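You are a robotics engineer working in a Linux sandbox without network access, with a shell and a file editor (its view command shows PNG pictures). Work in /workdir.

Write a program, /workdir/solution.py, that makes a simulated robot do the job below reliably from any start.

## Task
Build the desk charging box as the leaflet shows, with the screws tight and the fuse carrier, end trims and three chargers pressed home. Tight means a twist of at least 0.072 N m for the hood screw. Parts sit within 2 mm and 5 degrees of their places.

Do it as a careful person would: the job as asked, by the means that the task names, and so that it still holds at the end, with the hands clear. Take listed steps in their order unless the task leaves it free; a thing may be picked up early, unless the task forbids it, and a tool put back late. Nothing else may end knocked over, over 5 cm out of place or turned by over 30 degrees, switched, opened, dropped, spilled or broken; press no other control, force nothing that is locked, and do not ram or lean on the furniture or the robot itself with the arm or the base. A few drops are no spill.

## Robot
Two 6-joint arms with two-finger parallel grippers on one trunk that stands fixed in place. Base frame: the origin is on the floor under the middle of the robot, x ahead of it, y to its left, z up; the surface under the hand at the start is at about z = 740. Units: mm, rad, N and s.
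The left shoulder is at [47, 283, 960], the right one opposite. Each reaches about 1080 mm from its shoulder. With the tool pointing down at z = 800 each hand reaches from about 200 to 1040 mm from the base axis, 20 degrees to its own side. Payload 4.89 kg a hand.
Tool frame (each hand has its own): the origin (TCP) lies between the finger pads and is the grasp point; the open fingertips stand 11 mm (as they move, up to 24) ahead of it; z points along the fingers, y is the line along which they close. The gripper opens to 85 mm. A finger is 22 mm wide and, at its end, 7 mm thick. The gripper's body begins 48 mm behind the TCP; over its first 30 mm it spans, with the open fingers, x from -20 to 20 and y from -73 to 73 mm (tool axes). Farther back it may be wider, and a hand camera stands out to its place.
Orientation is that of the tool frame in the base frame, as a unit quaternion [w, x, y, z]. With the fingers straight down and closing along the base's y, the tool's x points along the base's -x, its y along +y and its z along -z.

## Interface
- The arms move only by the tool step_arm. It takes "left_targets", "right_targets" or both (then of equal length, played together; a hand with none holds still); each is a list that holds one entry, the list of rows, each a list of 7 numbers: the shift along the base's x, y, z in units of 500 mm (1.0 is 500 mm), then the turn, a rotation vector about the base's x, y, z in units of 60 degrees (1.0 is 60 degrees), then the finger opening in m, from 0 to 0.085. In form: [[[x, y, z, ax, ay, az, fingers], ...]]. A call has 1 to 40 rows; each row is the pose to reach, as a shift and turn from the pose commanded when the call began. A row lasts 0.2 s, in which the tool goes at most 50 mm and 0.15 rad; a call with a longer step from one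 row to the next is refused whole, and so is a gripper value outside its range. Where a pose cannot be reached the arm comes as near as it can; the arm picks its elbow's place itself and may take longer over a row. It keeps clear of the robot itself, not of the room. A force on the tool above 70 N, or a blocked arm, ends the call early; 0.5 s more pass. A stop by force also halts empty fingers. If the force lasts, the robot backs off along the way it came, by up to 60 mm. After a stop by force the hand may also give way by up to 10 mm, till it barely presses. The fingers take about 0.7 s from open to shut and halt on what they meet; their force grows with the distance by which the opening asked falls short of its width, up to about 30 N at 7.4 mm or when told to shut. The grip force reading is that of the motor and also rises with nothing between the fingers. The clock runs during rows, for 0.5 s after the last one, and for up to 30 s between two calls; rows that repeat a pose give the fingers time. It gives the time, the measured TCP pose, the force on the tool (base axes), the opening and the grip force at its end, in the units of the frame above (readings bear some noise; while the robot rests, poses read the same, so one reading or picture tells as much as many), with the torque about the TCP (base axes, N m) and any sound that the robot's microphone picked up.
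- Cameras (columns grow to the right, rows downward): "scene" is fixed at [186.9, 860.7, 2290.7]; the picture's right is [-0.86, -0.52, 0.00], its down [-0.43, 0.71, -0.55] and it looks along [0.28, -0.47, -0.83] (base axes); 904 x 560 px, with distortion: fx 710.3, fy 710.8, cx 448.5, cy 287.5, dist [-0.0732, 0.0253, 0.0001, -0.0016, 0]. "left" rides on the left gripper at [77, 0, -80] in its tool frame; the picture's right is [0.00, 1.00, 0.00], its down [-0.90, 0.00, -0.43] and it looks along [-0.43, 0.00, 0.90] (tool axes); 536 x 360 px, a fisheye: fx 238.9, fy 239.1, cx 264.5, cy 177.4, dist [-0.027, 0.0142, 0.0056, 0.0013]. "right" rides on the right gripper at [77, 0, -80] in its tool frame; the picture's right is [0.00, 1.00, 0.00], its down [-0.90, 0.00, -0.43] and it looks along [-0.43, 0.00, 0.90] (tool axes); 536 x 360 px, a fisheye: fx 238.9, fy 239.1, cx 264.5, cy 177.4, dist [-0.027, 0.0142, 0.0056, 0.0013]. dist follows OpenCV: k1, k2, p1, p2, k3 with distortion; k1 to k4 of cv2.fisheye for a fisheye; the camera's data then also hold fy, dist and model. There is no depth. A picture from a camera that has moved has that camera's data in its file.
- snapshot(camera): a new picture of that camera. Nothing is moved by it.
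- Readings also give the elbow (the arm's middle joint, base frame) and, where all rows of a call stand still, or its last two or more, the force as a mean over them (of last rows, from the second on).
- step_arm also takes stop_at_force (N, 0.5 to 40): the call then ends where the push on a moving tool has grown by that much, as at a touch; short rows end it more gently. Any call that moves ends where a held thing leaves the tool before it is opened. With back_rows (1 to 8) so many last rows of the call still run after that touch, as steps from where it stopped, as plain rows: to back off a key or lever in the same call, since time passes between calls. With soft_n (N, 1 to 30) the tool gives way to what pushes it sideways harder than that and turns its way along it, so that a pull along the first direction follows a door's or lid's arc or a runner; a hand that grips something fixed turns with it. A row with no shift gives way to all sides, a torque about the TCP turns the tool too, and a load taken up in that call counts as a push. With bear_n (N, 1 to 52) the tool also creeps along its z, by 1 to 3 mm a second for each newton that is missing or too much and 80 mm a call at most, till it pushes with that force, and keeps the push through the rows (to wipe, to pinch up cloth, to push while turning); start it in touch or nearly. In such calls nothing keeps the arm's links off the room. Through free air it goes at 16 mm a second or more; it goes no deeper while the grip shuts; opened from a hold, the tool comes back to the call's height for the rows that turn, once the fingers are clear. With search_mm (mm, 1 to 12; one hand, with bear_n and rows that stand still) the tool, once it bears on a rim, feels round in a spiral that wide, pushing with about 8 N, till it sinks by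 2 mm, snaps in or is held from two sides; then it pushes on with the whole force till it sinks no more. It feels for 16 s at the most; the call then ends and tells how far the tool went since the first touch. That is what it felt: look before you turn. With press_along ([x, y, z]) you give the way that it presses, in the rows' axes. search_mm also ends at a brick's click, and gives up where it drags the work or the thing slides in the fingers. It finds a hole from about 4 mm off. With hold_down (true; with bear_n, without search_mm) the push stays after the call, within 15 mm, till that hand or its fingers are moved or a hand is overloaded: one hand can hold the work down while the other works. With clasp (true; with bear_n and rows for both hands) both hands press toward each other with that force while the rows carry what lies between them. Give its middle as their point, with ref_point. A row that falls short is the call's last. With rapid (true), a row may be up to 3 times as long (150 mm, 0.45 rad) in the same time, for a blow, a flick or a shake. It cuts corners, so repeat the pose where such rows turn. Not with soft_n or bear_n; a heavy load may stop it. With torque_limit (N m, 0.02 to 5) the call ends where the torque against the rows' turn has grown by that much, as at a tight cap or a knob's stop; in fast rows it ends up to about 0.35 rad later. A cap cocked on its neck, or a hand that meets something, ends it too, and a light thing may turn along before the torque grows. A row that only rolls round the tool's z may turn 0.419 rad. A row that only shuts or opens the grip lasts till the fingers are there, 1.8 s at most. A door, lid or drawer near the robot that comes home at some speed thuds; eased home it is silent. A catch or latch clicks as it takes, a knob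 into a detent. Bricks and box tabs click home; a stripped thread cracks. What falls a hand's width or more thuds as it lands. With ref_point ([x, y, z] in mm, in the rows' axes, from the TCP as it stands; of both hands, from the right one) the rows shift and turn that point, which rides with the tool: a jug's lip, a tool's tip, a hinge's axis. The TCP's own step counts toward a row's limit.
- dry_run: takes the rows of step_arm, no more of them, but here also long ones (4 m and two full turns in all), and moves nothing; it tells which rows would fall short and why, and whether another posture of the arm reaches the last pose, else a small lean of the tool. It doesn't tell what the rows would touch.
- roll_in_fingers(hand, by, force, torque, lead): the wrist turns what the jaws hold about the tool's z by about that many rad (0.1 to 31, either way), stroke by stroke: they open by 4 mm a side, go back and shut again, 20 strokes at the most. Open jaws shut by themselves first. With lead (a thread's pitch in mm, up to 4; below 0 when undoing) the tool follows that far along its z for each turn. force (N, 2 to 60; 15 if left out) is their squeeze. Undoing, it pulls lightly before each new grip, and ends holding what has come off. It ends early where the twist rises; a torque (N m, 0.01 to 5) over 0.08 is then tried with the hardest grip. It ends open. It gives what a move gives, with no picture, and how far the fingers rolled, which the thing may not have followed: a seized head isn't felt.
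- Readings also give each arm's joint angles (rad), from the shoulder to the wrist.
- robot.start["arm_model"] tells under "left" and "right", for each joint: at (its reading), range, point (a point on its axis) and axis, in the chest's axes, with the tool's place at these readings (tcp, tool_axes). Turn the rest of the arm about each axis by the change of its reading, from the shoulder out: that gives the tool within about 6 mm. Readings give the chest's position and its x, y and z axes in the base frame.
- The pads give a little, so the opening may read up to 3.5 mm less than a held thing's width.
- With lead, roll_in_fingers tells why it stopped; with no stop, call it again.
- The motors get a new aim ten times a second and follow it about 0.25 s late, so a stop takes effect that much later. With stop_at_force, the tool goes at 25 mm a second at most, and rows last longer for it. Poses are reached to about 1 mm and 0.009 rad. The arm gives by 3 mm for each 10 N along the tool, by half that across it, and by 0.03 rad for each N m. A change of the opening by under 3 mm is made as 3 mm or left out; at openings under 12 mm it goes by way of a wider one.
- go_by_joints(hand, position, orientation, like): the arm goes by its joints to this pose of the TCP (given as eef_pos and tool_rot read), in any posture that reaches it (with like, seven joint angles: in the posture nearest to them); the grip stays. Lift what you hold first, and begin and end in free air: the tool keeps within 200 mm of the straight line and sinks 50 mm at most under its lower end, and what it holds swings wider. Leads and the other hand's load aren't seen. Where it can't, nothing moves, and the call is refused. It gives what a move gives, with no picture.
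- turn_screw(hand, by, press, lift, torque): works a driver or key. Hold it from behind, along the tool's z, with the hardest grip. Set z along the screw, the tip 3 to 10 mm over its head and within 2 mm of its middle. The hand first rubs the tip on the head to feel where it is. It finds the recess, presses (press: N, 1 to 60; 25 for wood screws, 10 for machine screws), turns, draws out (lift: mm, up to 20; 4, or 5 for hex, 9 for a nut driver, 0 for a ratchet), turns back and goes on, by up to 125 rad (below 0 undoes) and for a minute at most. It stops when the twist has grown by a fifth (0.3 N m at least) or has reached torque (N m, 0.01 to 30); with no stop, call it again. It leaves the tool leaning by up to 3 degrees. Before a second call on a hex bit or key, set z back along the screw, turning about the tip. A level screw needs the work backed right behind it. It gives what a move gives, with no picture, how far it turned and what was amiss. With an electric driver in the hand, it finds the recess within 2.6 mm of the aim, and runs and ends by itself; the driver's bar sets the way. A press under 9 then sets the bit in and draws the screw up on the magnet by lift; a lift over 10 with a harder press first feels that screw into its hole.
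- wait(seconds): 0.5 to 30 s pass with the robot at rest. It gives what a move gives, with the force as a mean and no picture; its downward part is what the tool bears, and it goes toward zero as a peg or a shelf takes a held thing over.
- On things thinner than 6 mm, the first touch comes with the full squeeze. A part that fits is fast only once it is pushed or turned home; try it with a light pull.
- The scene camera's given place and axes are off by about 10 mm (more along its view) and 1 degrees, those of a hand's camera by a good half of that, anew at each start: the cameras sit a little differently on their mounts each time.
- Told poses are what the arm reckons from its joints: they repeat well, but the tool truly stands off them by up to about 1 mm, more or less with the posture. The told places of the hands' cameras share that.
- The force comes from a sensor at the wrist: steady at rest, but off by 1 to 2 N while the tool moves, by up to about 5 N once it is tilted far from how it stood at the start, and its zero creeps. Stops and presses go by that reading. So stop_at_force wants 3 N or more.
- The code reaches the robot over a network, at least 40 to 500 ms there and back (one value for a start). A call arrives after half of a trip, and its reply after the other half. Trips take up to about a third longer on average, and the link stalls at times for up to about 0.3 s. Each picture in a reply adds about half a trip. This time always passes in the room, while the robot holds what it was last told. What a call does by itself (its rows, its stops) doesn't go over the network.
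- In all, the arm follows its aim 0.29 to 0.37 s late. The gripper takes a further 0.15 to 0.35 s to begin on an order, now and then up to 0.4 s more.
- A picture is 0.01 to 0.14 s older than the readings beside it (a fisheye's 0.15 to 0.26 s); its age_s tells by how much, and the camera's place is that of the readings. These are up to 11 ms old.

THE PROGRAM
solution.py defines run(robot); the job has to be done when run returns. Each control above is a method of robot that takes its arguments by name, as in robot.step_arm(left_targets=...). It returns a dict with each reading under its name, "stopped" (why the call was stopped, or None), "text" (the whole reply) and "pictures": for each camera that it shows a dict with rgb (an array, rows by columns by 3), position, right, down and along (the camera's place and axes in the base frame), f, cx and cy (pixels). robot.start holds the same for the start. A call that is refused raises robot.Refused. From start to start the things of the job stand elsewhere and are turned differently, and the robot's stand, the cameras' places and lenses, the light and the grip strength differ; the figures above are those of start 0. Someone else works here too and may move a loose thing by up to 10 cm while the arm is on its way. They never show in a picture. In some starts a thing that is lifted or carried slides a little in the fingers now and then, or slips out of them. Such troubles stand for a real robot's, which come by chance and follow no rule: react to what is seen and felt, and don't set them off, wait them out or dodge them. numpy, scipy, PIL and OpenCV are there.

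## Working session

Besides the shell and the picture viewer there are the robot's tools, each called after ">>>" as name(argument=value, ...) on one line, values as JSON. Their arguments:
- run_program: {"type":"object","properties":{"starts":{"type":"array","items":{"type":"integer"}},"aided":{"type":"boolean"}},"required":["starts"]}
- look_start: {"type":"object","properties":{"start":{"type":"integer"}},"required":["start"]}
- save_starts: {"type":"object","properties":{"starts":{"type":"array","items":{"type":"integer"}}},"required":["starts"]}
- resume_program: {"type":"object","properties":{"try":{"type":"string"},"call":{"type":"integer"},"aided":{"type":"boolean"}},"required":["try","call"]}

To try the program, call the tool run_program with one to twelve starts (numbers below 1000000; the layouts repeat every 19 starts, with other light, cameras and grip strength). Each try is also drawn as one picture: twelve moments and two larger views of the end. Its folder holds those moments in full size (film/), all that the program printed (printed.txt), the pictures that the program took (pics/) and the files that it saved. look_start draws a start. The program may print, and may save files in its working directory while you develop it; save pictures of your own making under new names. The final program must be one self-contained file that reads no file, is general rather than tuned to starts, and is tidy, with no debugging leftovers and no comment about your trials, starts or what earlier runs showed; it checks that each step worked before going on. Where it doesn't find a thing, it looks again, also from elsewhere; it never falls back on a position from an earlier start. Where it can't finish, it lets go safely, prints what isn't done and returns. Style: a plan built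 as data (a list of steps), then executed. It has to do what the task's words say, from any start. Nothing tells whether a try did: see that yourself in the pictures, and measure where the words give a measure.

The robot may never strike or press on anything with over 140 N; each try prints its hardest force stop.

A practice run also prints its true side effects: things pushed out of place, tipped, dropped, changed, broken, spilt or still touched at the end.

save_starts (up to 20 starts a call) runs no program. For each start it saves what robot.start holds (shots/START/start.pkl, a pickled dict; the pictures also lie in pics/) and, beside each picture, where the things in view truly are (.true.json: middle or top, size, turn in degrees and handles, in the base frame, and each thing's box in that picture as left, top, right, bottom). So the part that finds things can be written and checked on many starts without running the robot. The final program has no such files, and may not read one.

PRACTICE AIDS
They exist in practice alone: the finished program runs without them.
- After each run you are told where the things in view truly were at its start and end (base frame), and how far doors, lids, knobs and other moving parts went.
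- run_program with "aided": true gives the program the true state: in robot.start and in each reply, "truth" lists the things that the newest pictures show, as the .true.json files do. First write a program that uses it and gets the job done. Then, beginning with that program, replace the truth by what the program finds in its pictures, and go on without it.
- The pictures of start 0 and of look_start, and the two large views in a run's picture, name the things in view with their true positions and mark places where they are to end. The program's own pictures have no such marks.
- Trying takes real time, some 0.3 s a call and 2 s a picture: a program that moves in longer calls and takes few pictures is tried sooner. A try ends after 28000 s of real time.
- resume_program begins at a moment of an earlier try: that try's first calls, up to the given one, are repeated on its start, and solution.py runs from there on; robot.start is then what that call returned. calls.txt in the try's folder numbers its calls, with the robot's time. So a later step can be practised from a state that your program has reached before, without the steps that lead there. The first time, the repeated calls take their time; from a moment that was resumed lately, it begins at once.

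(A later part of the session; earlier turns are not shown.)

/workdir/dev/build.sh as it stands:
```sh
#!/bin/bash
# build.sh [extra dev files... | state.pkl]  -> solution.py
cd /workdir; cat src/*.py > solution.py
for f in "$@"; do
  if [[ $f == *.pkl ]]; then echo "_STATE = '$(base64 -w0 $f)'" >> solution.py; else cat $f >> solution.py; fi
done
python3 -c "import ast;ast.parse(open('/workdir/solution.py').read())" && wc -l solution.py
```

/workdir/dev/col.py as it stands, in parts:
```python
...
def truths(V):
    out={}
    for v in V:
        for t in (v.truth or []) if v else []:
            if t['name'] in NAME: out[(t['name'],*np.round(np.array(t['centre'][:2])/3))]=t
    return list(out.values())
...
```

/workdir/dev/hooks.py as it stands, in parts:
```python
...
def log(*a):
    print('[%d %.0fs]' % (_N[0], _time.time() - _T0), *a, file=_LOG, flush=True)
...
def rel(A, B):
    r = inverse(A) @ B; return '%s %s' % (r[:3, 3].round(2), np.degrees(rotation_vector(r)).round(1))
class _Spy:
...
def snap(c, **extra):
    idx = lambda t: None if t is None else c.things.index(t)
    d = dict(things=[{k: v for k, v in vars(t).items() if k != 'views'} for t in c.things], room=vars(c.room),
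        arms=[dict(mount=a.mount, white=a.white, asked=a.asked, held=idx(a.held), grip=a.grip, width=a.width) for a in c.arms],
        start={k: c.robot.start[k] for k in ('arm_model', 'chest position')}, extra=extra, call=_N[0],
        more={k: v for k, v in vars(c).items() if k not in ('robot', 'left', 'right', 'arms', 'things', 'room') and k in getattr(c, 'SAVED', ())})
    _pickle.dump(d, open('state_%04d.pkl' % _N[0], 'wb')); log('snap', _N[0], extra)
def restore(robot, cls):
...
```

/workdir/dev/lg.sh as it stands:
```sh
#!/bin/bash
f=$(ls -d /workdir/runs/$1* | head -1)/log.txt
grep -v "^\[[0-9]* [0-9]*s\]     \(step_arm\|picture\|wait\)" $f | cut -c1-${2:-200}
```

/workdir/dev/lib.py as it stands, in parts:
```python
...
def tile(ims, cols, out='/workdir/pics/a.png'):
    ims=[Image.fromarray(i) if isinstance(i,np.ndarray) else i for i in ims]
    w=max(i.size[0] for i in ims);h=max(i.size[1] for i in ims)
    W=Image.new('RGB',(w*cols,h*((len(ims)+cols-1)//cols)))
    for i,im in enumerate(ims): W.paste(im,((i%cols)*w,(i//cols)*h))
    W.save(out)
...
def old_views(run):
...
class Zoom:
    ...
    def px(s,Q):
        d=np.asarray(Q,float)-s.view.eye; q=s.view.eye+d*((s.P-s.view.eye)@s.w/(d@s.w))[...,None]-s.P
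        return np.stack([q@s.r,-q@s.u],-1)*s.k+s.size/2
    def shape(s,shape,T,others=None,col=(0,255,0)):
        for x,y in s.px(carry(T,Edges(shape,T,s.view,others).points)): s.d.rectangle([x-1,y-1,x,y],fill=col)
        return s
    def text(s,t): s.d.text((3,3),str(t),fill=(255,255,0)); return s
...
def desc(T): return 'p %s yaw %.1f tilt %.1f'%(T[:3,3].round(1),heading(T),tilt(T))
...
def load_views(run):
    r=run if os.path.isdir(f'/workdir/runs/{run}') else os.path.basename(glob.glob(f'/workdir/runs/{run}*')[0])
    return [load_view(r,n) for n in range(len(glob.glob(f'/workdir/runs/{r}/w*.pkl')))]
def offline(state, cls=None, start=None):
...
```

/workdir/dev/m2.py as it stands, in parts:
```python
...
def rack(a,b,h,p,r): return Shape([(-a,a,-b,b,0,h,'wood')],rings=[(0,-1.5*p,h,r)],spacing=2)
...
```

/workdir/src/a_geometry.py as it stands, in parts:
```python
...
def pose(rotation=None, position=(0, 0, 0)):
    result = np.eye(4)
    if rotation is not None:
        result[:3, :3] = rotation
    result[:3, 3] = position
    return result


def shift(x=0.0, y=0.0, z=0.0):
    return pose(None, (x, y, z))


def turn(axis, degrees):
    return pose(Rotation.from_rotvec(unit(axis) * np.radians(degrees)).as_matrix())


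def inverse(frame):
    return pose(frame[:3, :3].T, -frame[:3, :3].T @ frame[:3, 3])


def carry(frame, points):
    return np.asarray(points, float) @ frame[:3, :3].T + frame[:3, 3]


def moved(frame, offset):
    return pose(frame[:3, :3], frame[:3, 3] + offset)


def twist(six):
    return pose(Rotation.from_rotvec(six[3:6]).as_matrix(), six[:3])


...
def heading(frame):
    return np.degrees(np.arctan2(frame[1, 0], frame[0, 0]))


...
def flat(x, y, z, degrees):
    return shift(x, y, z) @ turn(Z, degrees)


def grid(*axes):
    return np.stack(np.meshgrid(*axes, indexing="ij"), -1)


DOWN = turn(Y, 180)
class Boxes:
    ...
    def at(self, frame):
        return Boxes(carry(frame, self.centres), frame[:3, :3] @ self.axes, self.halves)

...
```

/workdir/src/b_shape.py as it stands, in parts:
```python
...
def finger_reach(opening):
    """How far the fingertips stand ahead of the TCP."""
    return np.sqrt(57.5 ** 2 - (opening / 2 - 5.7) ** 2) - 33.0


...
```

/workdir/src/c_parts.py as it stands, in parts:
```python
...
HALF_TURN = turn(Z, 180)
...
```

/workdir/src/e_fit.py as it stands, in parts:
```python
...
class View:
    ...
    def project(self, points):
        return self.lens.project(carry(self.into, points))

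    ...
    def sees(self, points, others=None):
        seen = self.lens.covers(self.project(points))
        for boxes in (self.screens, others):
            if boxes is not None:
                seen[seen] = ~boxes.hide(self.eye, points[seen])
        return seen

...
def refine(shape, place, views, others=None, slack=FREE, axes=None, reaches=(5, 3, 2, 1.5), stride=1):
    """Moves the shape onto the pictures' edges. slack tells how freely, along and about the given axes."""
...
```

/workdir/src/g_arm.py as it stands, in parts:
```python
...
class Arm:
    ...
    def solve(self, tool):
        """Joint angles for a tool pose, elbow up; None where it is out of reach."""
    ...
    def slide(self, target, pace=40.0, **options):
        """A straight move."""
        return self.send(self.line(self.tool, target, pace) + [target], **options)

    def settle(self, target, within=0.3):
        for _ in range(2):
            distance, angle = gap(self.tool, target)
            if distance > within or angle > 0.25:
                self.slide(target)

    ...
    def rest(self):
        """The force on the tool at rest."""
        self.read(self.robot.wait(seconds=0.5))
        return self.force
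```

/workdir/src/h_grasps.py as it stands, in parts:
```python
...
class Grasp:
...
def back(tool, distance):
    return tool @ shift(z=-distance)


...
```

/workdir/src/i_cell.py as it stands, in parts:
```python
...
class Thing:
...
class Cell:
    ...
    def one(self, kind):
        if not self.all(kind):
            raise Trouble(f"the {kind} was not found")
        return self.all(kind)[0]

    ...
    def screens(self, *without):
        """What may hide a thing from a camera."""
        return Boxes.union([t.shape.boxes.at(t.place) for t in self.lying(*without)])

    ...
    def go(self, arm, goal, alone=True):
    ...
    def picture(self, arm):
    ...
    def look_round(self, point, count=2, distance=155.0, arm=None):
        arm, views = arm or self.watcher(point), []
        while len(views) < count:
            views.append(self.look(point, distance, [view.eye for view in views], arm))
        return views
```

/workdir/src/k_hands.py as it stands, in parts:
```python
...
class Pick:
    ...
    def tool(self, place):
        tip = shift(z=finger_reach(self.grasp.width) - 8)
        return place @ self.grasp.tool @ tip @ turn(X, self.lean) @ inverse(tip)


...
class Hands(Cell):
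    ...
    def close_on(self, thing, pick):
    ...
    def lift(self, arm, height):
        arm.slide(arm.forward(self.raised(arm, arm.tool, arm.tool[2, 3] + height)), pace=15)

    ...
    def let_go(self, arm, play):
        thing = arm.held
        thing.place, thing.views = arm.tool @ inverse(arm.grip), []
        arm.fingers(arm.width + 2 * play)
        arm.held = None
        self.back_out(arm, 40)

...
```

View /workdir/pics/a.png

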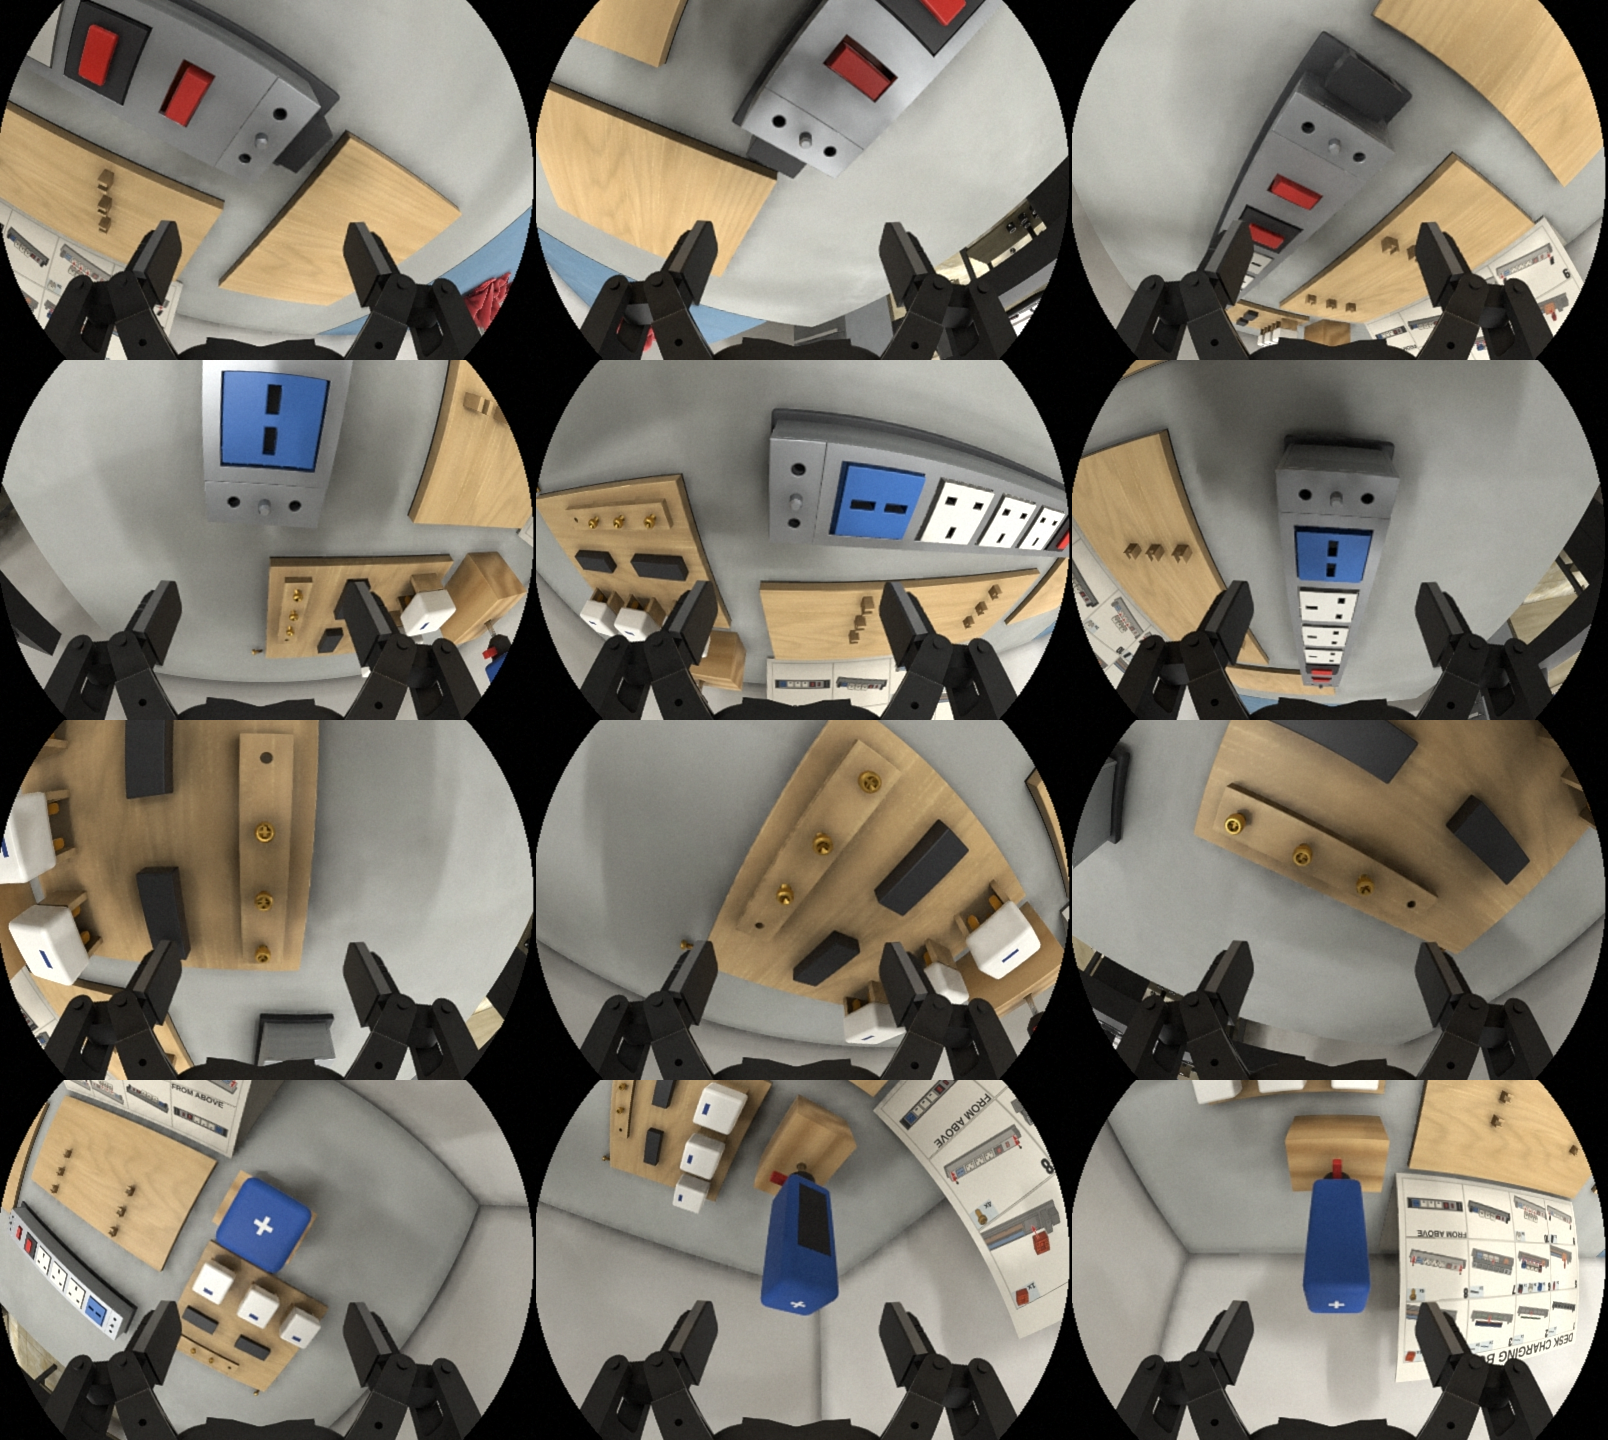

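```bash
cd /workdir/dev && cat > t1.py <<'EOF'
from lib import *
v=load_views('010_start0'); c=offline('../runs/010_start0/state_0400.pkl')
hood=c.one('hood'); rack=c.one('rack')
ims=[Zoom(x,carry(rack.place,(0,y,12)),13,320,gain=1.3).im for x,y in ((v[14],17),(v[14],-17),(v[15],51),(v[15],17),(v[16],51),(v[16],-17),(v[12],17),(v[15],-51))]
ims+=[Zoom(x,carry(hood.place,(xx,15,39)),13,320,gain=1.5).shape(hood.shape,hood.place).im for x,xx in ((v[8],-169),(v[9],-169),(v[11],169),(v[12],169))]
o=old_views('004_start0'); P=np.array([651,-459,743.])
o=sorted([x for x in o if x and x.sees(P[None])[0]],key=lambda x:np.linalg.norm(x.eye-P))[:4]
ims+=[Zoom(x,P,13,320,gain=1.5).text(round(np.linalg.norm(x.eye-P))).im for x in o]
tile(ims,4)
EOF
python3 t1.py
```

```text
(no output)
```

View /workdir/pics/a.png

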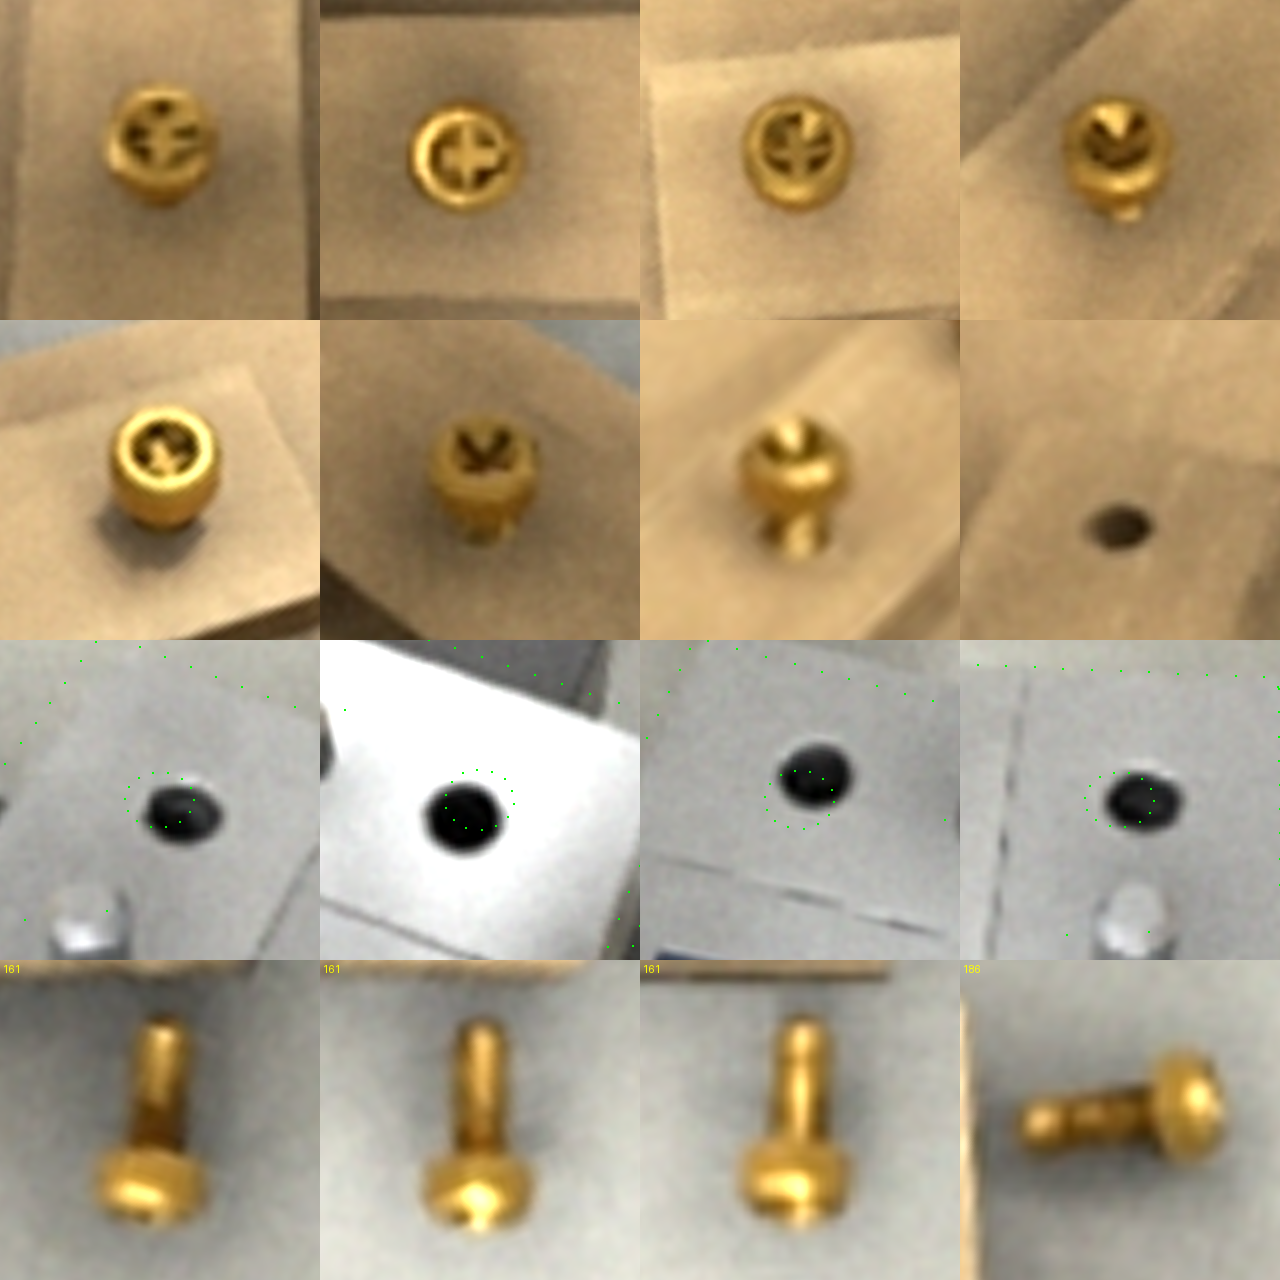

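```bash
cd /workdir/dev && cat > t1.py <<'EOF'
from col import *
ims=[]
for s in (1,2,3,5,6,8,10,11,12,13,15,17):
    V=[v for v in old_views(f'006_start{s}') if v]
    T=[t for t in truths(V) if t['name']=='hood screw']
    print(s,[(t['centre'],t['tilt']) for t in T], len(V))
    for t in (max(T,key=lambda t:t['tilt']),min(T,key=lambda t:t['tilt'])):
        P=np.array(t['centre'],float)
        x=sorted([x for x in V if x.sees(P[None])[0]],key=lambda x:np.linalg.norm(x.eye-P))[0]
        z=Zoom(x,P,22,200); a=np.asarray(z.im).astype(float)/x.white
        f=np.log((a[...,0]+a[...,1])/2+.04)-np.log(a[...,2]+.04)
        g=np.clip(f/1.6*255,0,255).astype(np.uint8)
        ims+=[z.text('%d %d'%(s,np.linalg.norm(x.eye-P))).im, cv2.applyColorMap(g,cv2.COLORMAP_JET)[...,::-1].copy()]
tile(ims,8)
EOF
python3 t1.py
```

```text
1 [([680.0, -294.0, 755.0], 78), ([590.0, -314.0, 760.0], 0), ([676.0, -339.0, 755.0], 78), ([582.0, -486.0, 743.0], 78)] 22
2 [([629.0, -385.0, 756.0], 77), ([640.0, -230.0, 760.0], 0), ([640.0, -264.0, 760.0], 0), ([733.0, -301.0, 756.0], 77)] 22
3 [([640.0, -398.0, 760.0], 0), ([640.0, -330.0, 760.0], 0), ([731.0, -324.0, 756.0], 77), ([734.0, -534.0, 743.0], 78)] 22
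5 [([590.0, -180.0, 760.0], 0), ([590.0, -214.0, 760.0], 0), ([590.0, -248.0, 760.0], 0), ([558.0, -381.0, 743.0], 78)] 22
6 [([557.0, -274.0, 743.0], 78), ([594.0, -459.0, 755.0], 78), ([679.0, -295.0, 755.0], 78), ([590.0, -348.0, 760.0], 0)] 22
8 [([751.0, -137.0, 743.0], 78), ([557.0, -201.0, 748.0], 180), ([590.0, -248.0, 760.0], 0), ([595.0, -341.0, 756.0], 77)] 22
10 [([828.0, -209.0, 756.0], 77), ([767.0, -233.0, 756.0], 77), ([740.0, -248.0, 760.0], 0), ([775.0, -373.0, 747.0], 113)] 22
11 [([585.0, -410.0, 760.0], 0), ([589.0, -496.0, 755.0], 78), ([573.0, -343.0, 760.0], 0), ([579.0, -377.0, 760.0], 0)] 22
12 [([772.0, -240.0, 743.0], 78), ([619.0, -277.0, 756.0], 77), ([590.0, -348.0, 760.0], 0), ([682.0, -478.0, 743.0], 78)] 22
13 [([690.0, -330.0, 760.0], 0), ([690.0, -364.0, 760.0], 0), ([690.0, -398.0, 760.0], 0), ([783.0, -517.0, 748.0], 0)] 22
15 [([640.0, -380.0, 760.0], 0), ([640.0, -414.0, 760.0], 0), ([640.0, -448.0, 760.0], 0), ([742.0, -577.0, 743.0], 78)] 22
17 [([784.0, -260.0, 756.0], 77), ([690.0, -264.0, 760.0], 0), ([753.0, -298.0, 756.0], 77), ([692.0, -400.0, 756.0], 77)] 22
```

View /workdir/pics/a.png

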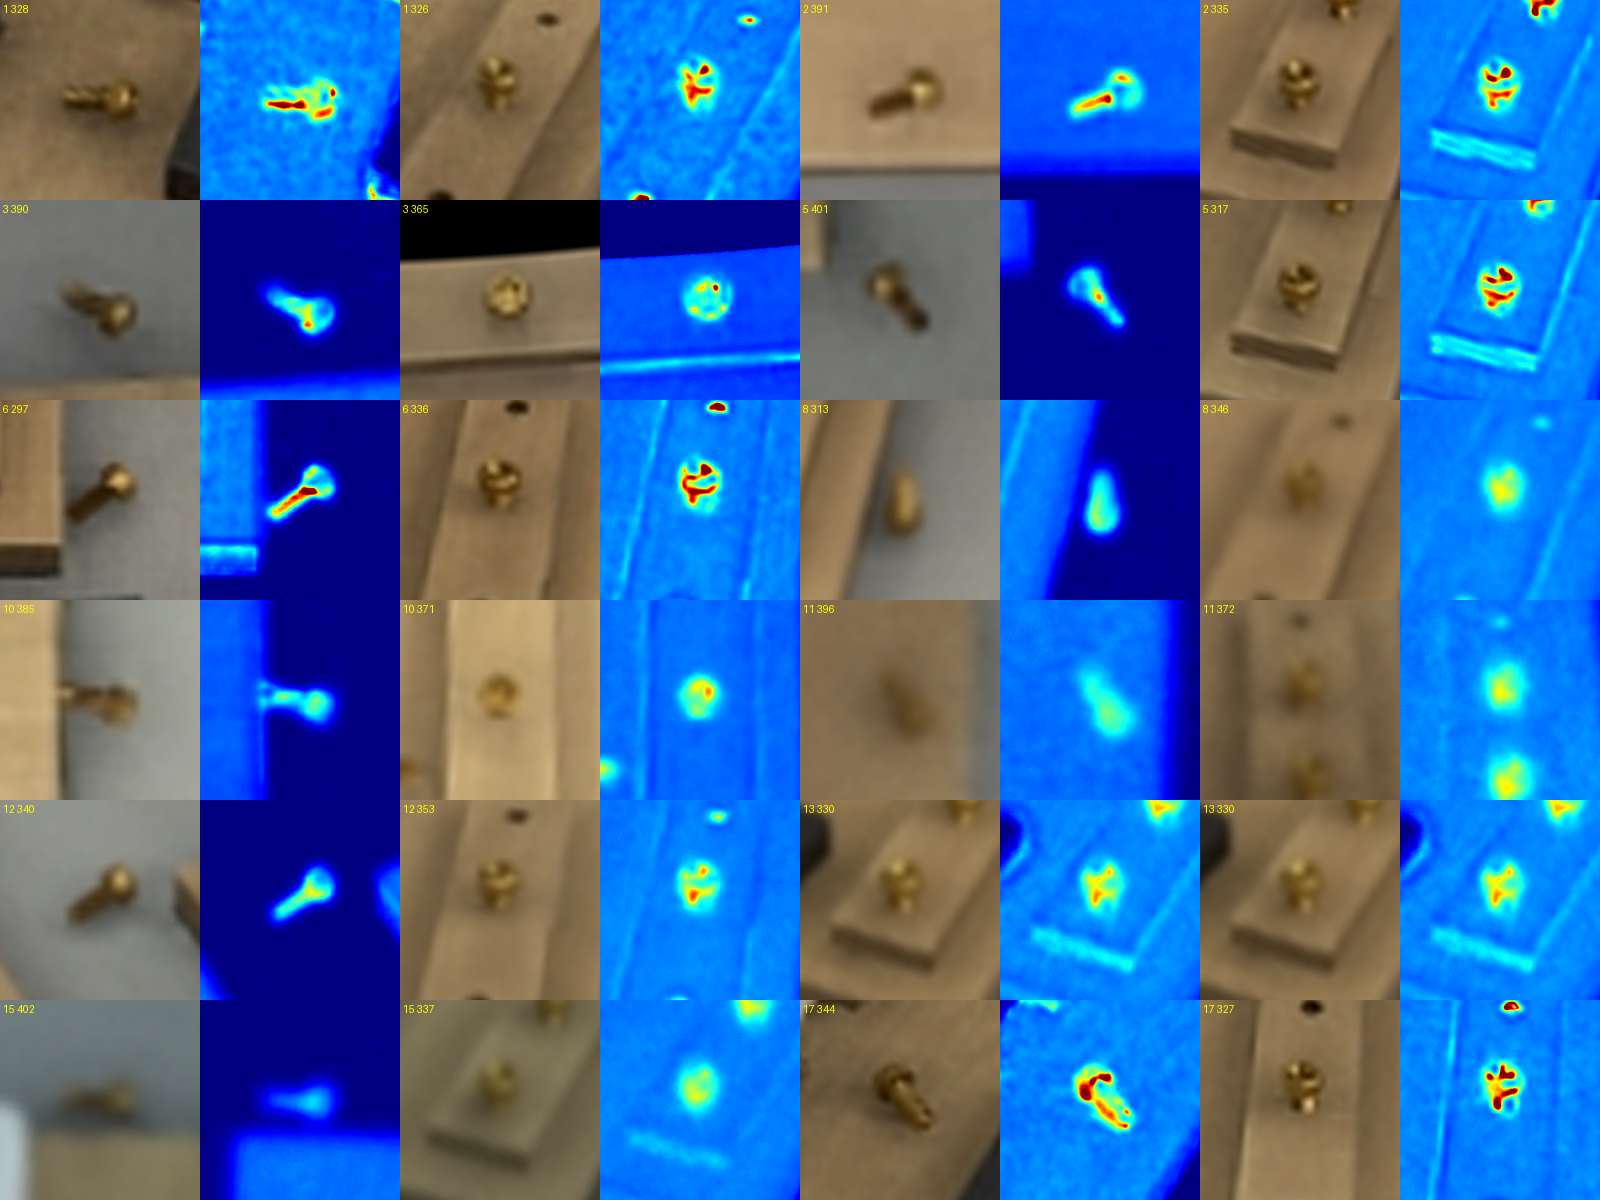

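```bash
cd /workdir && cat > src/f_screws.py <<'EOF'


# ---------------------------------------------------------------- seeing screws

# A screw's outline as a cluster of balls: x, y, z and radius.
BEADS = np.array([(0, 0, z, 2.05) for z in np.linspace(2.05, 12, 8)]
                 + [(2 * np.cos(a), 2 * np.sin(a), 14.1, 2.3) for a in np.arange(10) * np.pi / 5])
LYING_TILT = 78.0


def yellow_spots(view, corner, far, scale):
    """From 0 to 1, how much yellower than its surroundings each pixel of a window is. scale is in pixels per mm."""
    colours = cv2.GaussianBlur(view.image[corner[1]:far[1], corner[0]:far[0]], (0, 0), 0.5) / view.white + 0.08
    yellow = np.log(colours[..., :2].mean(2) / colours[..., 2])
    disc = cv2.getStructuringElement(cv2.MORPH_ELLIPSE, (2 * int(6 * scale) + 3,) * 2)
    ground = np.clip(cv2.morphologyEx(cv2.blur(yellow, (3, 3)), cv2.MORPH_OPEN, disc), 0, 0.5) + 0.04
    return np.clip((yellow - ground) / (0.72 - 0.6 * ground), 0, 1)


class Glint:
    """The brass that one view shows round a point."""

    def __init__(self, view, point, radius, others):
        depth = np.linalg.norm(point - view.eye)
        self.eye, self.scale = view.eye, view.lens.focal[0] / depth
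        middle, half = view.project(point), 1.25 * (radius + 8) * self.scale
        corner = np.clip(np.round(middle - half), 0, view.lens.size - 8).astype(int)
        far = np.clip(np.round(middle + half), corner + 8, view.lens.size).astype(int)
        stride = int(self.scale / 2.2) + 1
        brass = yellow_spots(view, corner, far, self.scale).T[::stride, ::stride].ravel()
        rays = view.rays(grid(range(corner[0], far[0], stride), range(corner[1], far[1], stride)).reshape(-1, 2))
        near = np.linalg.norm(np.cross(rays, point - view.eye), axis=1) < radius
        self.rays, self.brass, self.area = rays[near], brass[near], (stride / self.scale) ** 2
        self.view, self.others = view, others

    def mask(self, place):
        """Leaves out the pixels in which something stands before the screw."""
        ends = carry(place, [(0, 0, 0), (0, 0, 16)]) - self.eye
        axis = ends[1] - ends[0]
        across = axis - self.rays * (self.rays @ axis)[:, None]
        share = np.clip(-(across @ ends[0]) / ((across ** 2).sum(1) + 1e-6), 0.15, 1)
        depth = ((ends[0] + share[:, None] * axis) * self.rays).sum(1) - 2.5
        self.open = self.view.sees(self.eye + self.rays * depth[:, None], self.others)

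    def cover(self, place, blur):
        beads = carry(place, BEADS[:, :3]) - self.eye
        aside = np.sqrt(np.maximum((beads ** 2).sum(1) - (self.rays[self.open] @ beads.T) ** 2, 0))
        return 0.5 + 0.5 * np.tanh((BEADS[:, 3] - aside).max(1) / (blur + 0.9 / self.scale))


def glints(point, radius, views, others):
    return [Glint(view, point, radius, others) for view in views if view.lens.covers(view.project(point), 8)]


def fit_screw(place, seen, slack, axes=None, blurs=(1.2, 0.5, 0.1)):
    """Moves a screw's outline onto the brass seen. Gives the overlap, from 0 to 1, and the pose."""
    if not seen:
        return 0.0, place
    pivot = pose(np.eye(3) if axes is None else axes[:3, :3], carry(place, (0, 0, 10)))
    slack, state = np.array(slack, float), np.zeros(6)

    def placed(six):
        return pivot @ twist(six) @ inverse(pivot) @ place

    def misfit(six, blur):
        return np.concatenate([(g.cover(placed(six), blur) - g.brass[g.open]) * 3 * np.sqrt(g.area) for g in seen]
                              + [six / slack])

    for blur in blurs:
        for glint in seen:
            glint.mask(placed(state))
        for _ in range(4):
            here = misfit(state, blur)
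            steps = np.diag([0.05, 0.05, 0.05, 0.005, 0.005, 0.005])
            rows = np.column_stack([(misfit(state + step, blur) - here) / step.sum() for step in steps])
            change = np.linalg.lstsq(rows, -here, rcond=None)[0]
            state = state + change / max(1.0, np.linalg.norm(change[:3]) / 2, np.linalg.norm(change[3:]) / 0.3)
    covers = [(g.cover(placed(state), 0.1), g.brass[g.open], g.area) for g in seen]
    both = sum(area * cover @ brass for cover, brass, area in covers)
    return 2 * both / (sum(area * (cover @ cover + brass @ brass) for cover, brass, area in covers) + 6), placed(state)


def search_screw(point, views, others):
    """Finds a screw near a point, however it lies or stands."""
    seen = glints(point, 15, views, others)
    attitudes = [np.eye(4), turn(X, 180), *[turn(Z, yaw) @ turn(Y, LYING_TILT) for yaw in range(0, 360, 60)]]
    trials = [fit_screw(shift(*point) @ attitude @ shift(z=-10), seen, (8, 8, 4, 0.5, 0.5, 1), blurs=(1.5, 0.6))
              for attitude in attitudes]
    place = max(trials, key=lambda trial: trial[0])[1]
    return fit_screw(place, glints(carry(place, (0, 0, 8)), 12, views, others), (8, 8, 8, 1, 1, 1), blurs=(0.4, 0.1))
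EOF
cd dev && cat >> lib.py <<'EOF'
def draw_screw(z,T,col=(0,255,0)):
    n=z.size; yy,xx=np.mgrid[:n,:n]; m=np.zeros((n,n),np.uint8)
    for b,(x,y) in zip(BEADS,z.px(carry(T,BEADS[:,:3]))): m|=((xx-x)**2+(yy-y)**2<(b[3]*z.k)**2)
    for cnt in cv2.findContours(m,cv2.RETR_LIST,cv2.CHAIN_APPROX_NONE)[0]:
        for x,y in cnt[::3,0]: z.d.point((int(x),int(y)),fill=col)
    return z
EOF
cat > t1.py <<'EOF'
from lib import *
v=load_views('010_start0'); c=offline('../runs/010_start0/state_0400.pkl')
rack=c.one('rack'); ims=[]
for y in (51,17,-17):
    t0=time.time(); P=carry(rack.place,(0,y,12)); sc,T=search_screw(P,v[14:17],c.screens()); print('%.2f'%sc,desc(T),carry(T,(0,0,16)),time.time()-t0)
    ims+=[draw_screw(Zoom(x,P,13,320,gain=1.3),T).im for x in v[14:17]]
o=old_views('004_start0'); P=np.array([651,-459,743.])
o=sorted([x for x in o if x and x.sees(P[None])[0]],key=lambda x:np.linalg.norm(x.eye-P))[:6]
for vs in (o[:2],o[2:4],o[4:6],o):
    sc,T=search_screw(P+(2,2,1),vs,None); print('%.2f'%sc,desc(T),carry(T,(0,0,16)))
ims+=[draw_screw(Zoom(x,P,13,320,gain=1.5),T).im for x in o]
tile(ims,5)
EOF
python3 t1.py
```

```text
0.95 p [ 688.8 -280.4  751.7] yaw 12.3 tilt 5.4 [ 689.59 -281.73  767.64] 0.776792049407959
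0.95 p [ 688.3 -315.3  751.7] yaw 8.0 tilt 4.0 [ 689.4  -315.29  767.7 ] 0.78560471534729
0.93 p [ 688.2 -350.2  751.8] yaw 6.3 tilt 6.0 [ 689.11 -348.72  767.69] 0.6692206859588623
0.97 p [ 659.1 -459.3  741.4] yaw 137.4 tilt 73.9 [ 643.72 -458.48  745.78]
0.97 p [ 659.4 -459.5  741.1] yaw 170.3 tilt 74.4 [ 643.98 -458.45  745.42]
0.96 p [ 657.1 -461.2  738.8] yaw 112.0 tilt 50.7 [ 645.72 -456.36  748.93]
0.98 p [ 659.2 -459.4  741.4] yaw 164.8 tilt 75.0 [ 643.74 -458.45  745.57]
```

View /workdir/pics/a.png

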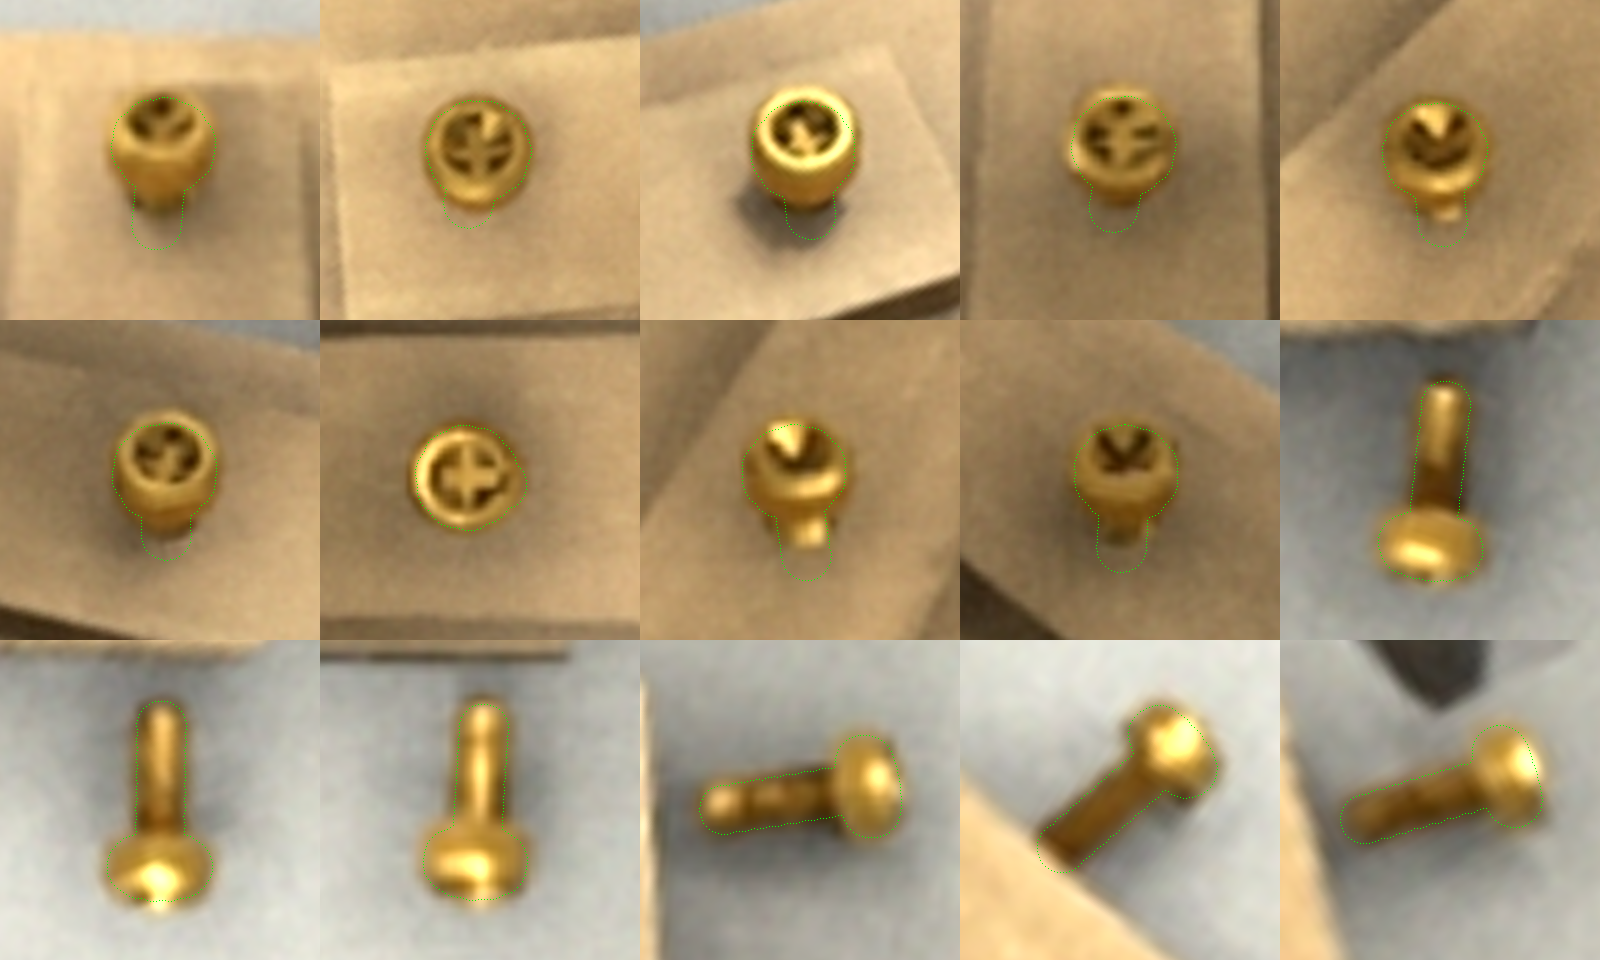

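```bash
cd /workdir && sed -i 's/(2 \* np.cos(a), 2 \* np.sin(a), 14.1, 2.3)/(2.15 * np.cos(a), 2.15 * np.sin(a), 14.1, 2.3)/' src/f_screws.py && cat > dev/e2.py <<'EOF'

def run(robot):
    robot = _Spy(robot); c = restore(robot, Hands); arm = c.right
    try:
        hood, rack, foot = c.one('hood'), c.one('rack'), c.one('foot')
        for y, hx, hy in ((51, 169, 15), (17, 169, -15)):
            P = carry(rack.place, (0, y, 10)); vs = c.look_round(P, 2, 125, arm=arm)
            sc, T = fit_screw(shift(*P) @ shift(z=-10), glints(P, 14, vs, c.screens()), (5, 5, .5, .01, .01, .01)); log('screw', sc, desc(T))
            s = Thing('screw', T); c.things.append(s); w = 8.6
            side = np.sign(hy)
            grip = shift(0, side * 5, 11.5 + finger_reach(w)) @ turn(Z, 90) @ DOWN
            s.place = flat(*T[:3, 3], heading(hood.place))
            if abs(arm.solve(s.place @ grip)[5]) > 2: grip = grip @ HALF_TURN
            arm.asked = 20; c.go(arm, back(s.place @ grip, 25)); v = c.picture(arm)
            sc, s.place = fit_screw(s.place, glints(P, 14, [v], c.screens(s)), (2, 2, .2, .01, .01, .01)); log('screw', sc, desc(s.place))
            c.close_on(s, Pick(arm, Grasp(grip, w, 0), 5, 0)); c.picture(arm); c.lift(arm, 30)
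            seat = shift(hx, hy, 39)
            c.go(arm, moved(hood.place @ seat @ arm.grip, 12 * Z))
            for k in range(2):
                v = c.picture(arm); T = v.tool @ inverse(arm.grip)
                sc, T2 = fit_screw(T, glints(carry(T, (0, 0, 8)), 12, [v], None), (2, .2, .5, .02, .1, .01), v.tool, blurs=(.5, .1)); log('in hand', sc, rel(T, T2)); arm.grip = inverse(T2) @ v.tool
                old = hood.place; hood.place = refine(hood.shape, hood.place, [v], s.shape.boxes.at(T2), (5, 5, .1, .0005, .0005, .02), reaches=(7, 5, 3, 2, 1.5)); log('hood', rel(old, hood.place))
                goal = moved(arm.tool, carry(hood.place, (hx, hy, 39)) - (arm.tool @ inverse(arm.grip))[:3, 3])
                arm.slide(moved(goal, 3 * Z), pace=10); arm.settle(moved(goal, 3 * Z))
            f0 = arm.rest()
            arm.slide(moved(goal, -Z * 11), pace=1, stop_at_force=3); log('touch', (arm.tool[:3, 3] - goal[:3, 3]).round(1), arm.rest() - f0)
            c.picture(arm); c.let_go(arm, 3)
            P = carry(hood.place, (hx, hy, 45)); vs = c.look_round(P, 2, 115, arm=arm)
            sc, s.place = fit_screw(s.place, glints(P, 14, vs, c.screens(s)), (3, 3, 3, .2, .2, .2)); log('set', sc, rel(hood.place @ seat, s.place))
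            snap(c)
        d = c.one('driver'); d.place = flat(933, -310, 740, -1)
        grip = shift(0, 0, 227 - 45 + finger_reach(38)) @ turn(Z, 180) @ DOWN
        arm.asked = 60; c.go(arm, back(d.place @ grip, 12)) if False else None
        pre = shift(-45, 0, 0) @ d.place @ grip @ shift(z=-25)
        c.go(arm, pre); v = c.picture(arm)
        arm.slide(d.place @ grip @ shift(z=-10), pace=10); c.picture(arm)
        c.close_on(d, Pick(arm, Grasp(grip, 38, 0), 5, 0)); c.picture(arm); snap(c)
        T0 = arm.tool; piv = shift(933, -310, 800)
        for h in (15, 30, 45, 60, 75):
            for a in np.arange(0, 6, .5):
                T = piv @ turn(Y, -a) @ inverse(piv) @ moved(T0, h * Z)
                if arm.solve(T) is not None: break
            arm.slide(T, pace=5); log('lift', h, a, arm.rest()); c.picture(arm)
        snap(c)
    except Exception:
        log(_tb.format_exc()); print(_tb.format_exc()[-600:])
    snap(c)
EOF
dev/build.sh dev/hooks.py dev/e1base.py dev/e2.py runs/010_start0/state_0400.pkl; tail -1 runs/010_start0/calls.txt
```

```text
1603 solution.py
400 634.1 s snapshot
```

>>> resume_program(try="010_start0", call=400, aided=true)

```text
start 0: the program ran to its end; ended at 714 s after 58 calls; force stops 0; side effects: none; picture: runs/011_start0/film.png
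truly, at the start (base frame, mm): charging box foot middle [672.0, 4.0, 762.0], turned -94.0 degrees; green busbar middle [797.0, -15.0, 767.0], turned -90.0 degrees; brown busbar middle [833.0, -15.0, 771.0], turned -90.0 degrees; blue busbar middle [869.0, -15.0, 771.0], turned -90.0 degrees; fuse block middle [685.0, 438.0, 761.0], turned -110.0 degrees; switch module middle [744.0, 365.0, 774.0], turned -91.0 degrees; socket module middle [676.0, 358.0, 772.0], turned -128.0 degrees; socket module middle [924.0, 361.0, 772.0], turned -175.0 degrees; socket module middle [918.0, 203.0, 768.0], turned -79.0 degrees; usb module middle [769.0, 297.0, 772.0], turned 105.0 degrees; window hood middle [933.0, -15.0, 775.0], turned -90.0 degrees; fuse carrier middle [797.0, 226.0, 756.0], turned -87.0 degrees; hood screw middle [651.0, -459.0, 743.0], turned 125.0 degrees; end trim middle [746.0, -302.0, 758.0], turned 0.0 degrees; end trim middle [746.0, -397.0, 758.0], turned 0.0 degrees; cube charger middle [826.0, -295.0, 778.0], turned -90.0 degrees
truly, at the end (base frame, mm): charging box foot middle [672.0, 4.0, 762.0], turned -94.0 degrees; switch module middle [678.0, 74.0, 770.0], turned -94.0 degrees; socket module middle [674.0, 23.0, 768.0], turned -94.0 degrees; socket module middle [670.0, -30.0, 768.0], turned -94.0 degrees; socket module middle [666.0, -81.0, 768.0], turned -94.0 degrees; usb module middle [663.0, -133.0, 768.0], turned 86.0 degrees; window hood middle [672.0, -6.0, 771.0], turned -94.0 degrees; fuse carrier middle [682.0, 123.0, 776.0], turned 85.0 degrees; hood screw middle [672.0, -175.0, 790.0], turned -94.0 degrees; hood screw middle [640.0, -174.0, 790.0], turned -96.0 degrees; end trim middle [746.0, -302.0, 758.0], turned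 0.0 degrees; cube charger middle [826.0, -295.0, 778.0], turned -90.0 degrees; cube charger middle [826.0, -363.0, 778.0], turned -90.0 degrees; cube charger middle [825.0, -431.0, 778.0], turned -90.0 degrees; charger board middle [764.0, -362.0, 757.0], turned -90.0 degrees; busbar board middle [875.0, -15.0, 753.0], turned -90.0 degrees
truly, parts that move: way bar (green end pushed in: it drives in; red: o slides from -5 (shut) to 5 (open) mm: 5 at the start, 5 to 5 on the way, 5 at the end
Traceback (most recent call last):
  File "solution.py", line 1590, in run
    c.go(arm, pre); v = c.picture(arm)
    ~~~~^^^^^^^^^^
  File "solution.py", line 1197, in go
    raise Trouble(f"no clear way for the {arm.name} arm")
<run_path>.Trouble: no clear way for the right arm
```

```bash
cd /workdir && dev/lg.sh 011 | head -24; cd dev; cat > t1.py <<'EOF'
from lib import *
v=load_views('011_start0'); c=offline('../runs/011_start0/state_0458.pkl'); print(len(v))
hood=c.one('hood')
ims=[]
for k,hy in ((0,15),(9,-15)):
    P=carry(hood.place,(169,hy,45))
    ims+=[Zoom(x,P,25,320,gain=1.5).im for x in v[k+4:k+9]]
tile(ims,5)
EOF
python3 t1.py
```

```text
[405 67s] screw 0.9453934925149394 [ 689.8 -281.6  751.4] y0.0 t0.1
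[408 71s] screw 0.9110928862384686 [ 689.4 -281.4  751.4] y-94.1 t0.0
[415 80s] in hand 0.9310717914457918 [0.07 0.79 0.03] [-0.2  0.6  0. ]
[415 80s] hood [ 1.63 -0.54  0.02] [ 0.  -0.   0.1]
[419 84s] in hand 0.9279808384192295 [ 0.07 -1.64  0.2 ] [-6.1 -0.2 -0.1]
[419 84s] hood [0.49 0.36 0.  ] [ 0.   0.  -0.1]
[423 89s] touch [ 0.   0.  -0.8] [-0.1 -0.5 -0.1]
[431 99s] set 0.9496363343055951 [-1.18 -0.47 -4.62] [23.5  4.8  1.2]
[431 99s] snap 431 {}
[435 103s] screw 0.9334747243448919 [ 689.5 -315.8  751.3] y0.0 t0.1
[437 106s] screw 0.904583817616566 [ 689.1 -315.5  751.3] y-94.1 t0.0
[444 116s] in hand 0.8493554786853361 [0.17 0.15 0.86] [-8.8 -0.2 -0. ]
[444 116s] hood [ 0.04 -0.25  0.03] [ 0.  0. -0.]
[446 118s] in hand 0.9206166077558608 [ 0.12 -2.49 -0.26] [-0.6 -0.  -0. ]
[446 118s] hood [0.13 0.21 0.02] [ 0.   0.  -0.1]
[450 123s] touch [-0.2  0.2  0.1] [-0.4 -0.2  0. ]
[458 132s] set 0.7223714021068645 [ -0.51 -10.98  -1.19] [-30.5  10.8  -1.4]
[458 132s] snap 458 {}
[458 132s] Traceback (most recent call last):
  File "solution.py", line 1590, in run
    c.go(arm, pre); v = c.picture(arm)
    ~~~~^^^^^^^^^^
  File "solution.py", line 1197, in go
    raise Trouble(f"no clear way for the {arm.name} arm")
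18
```

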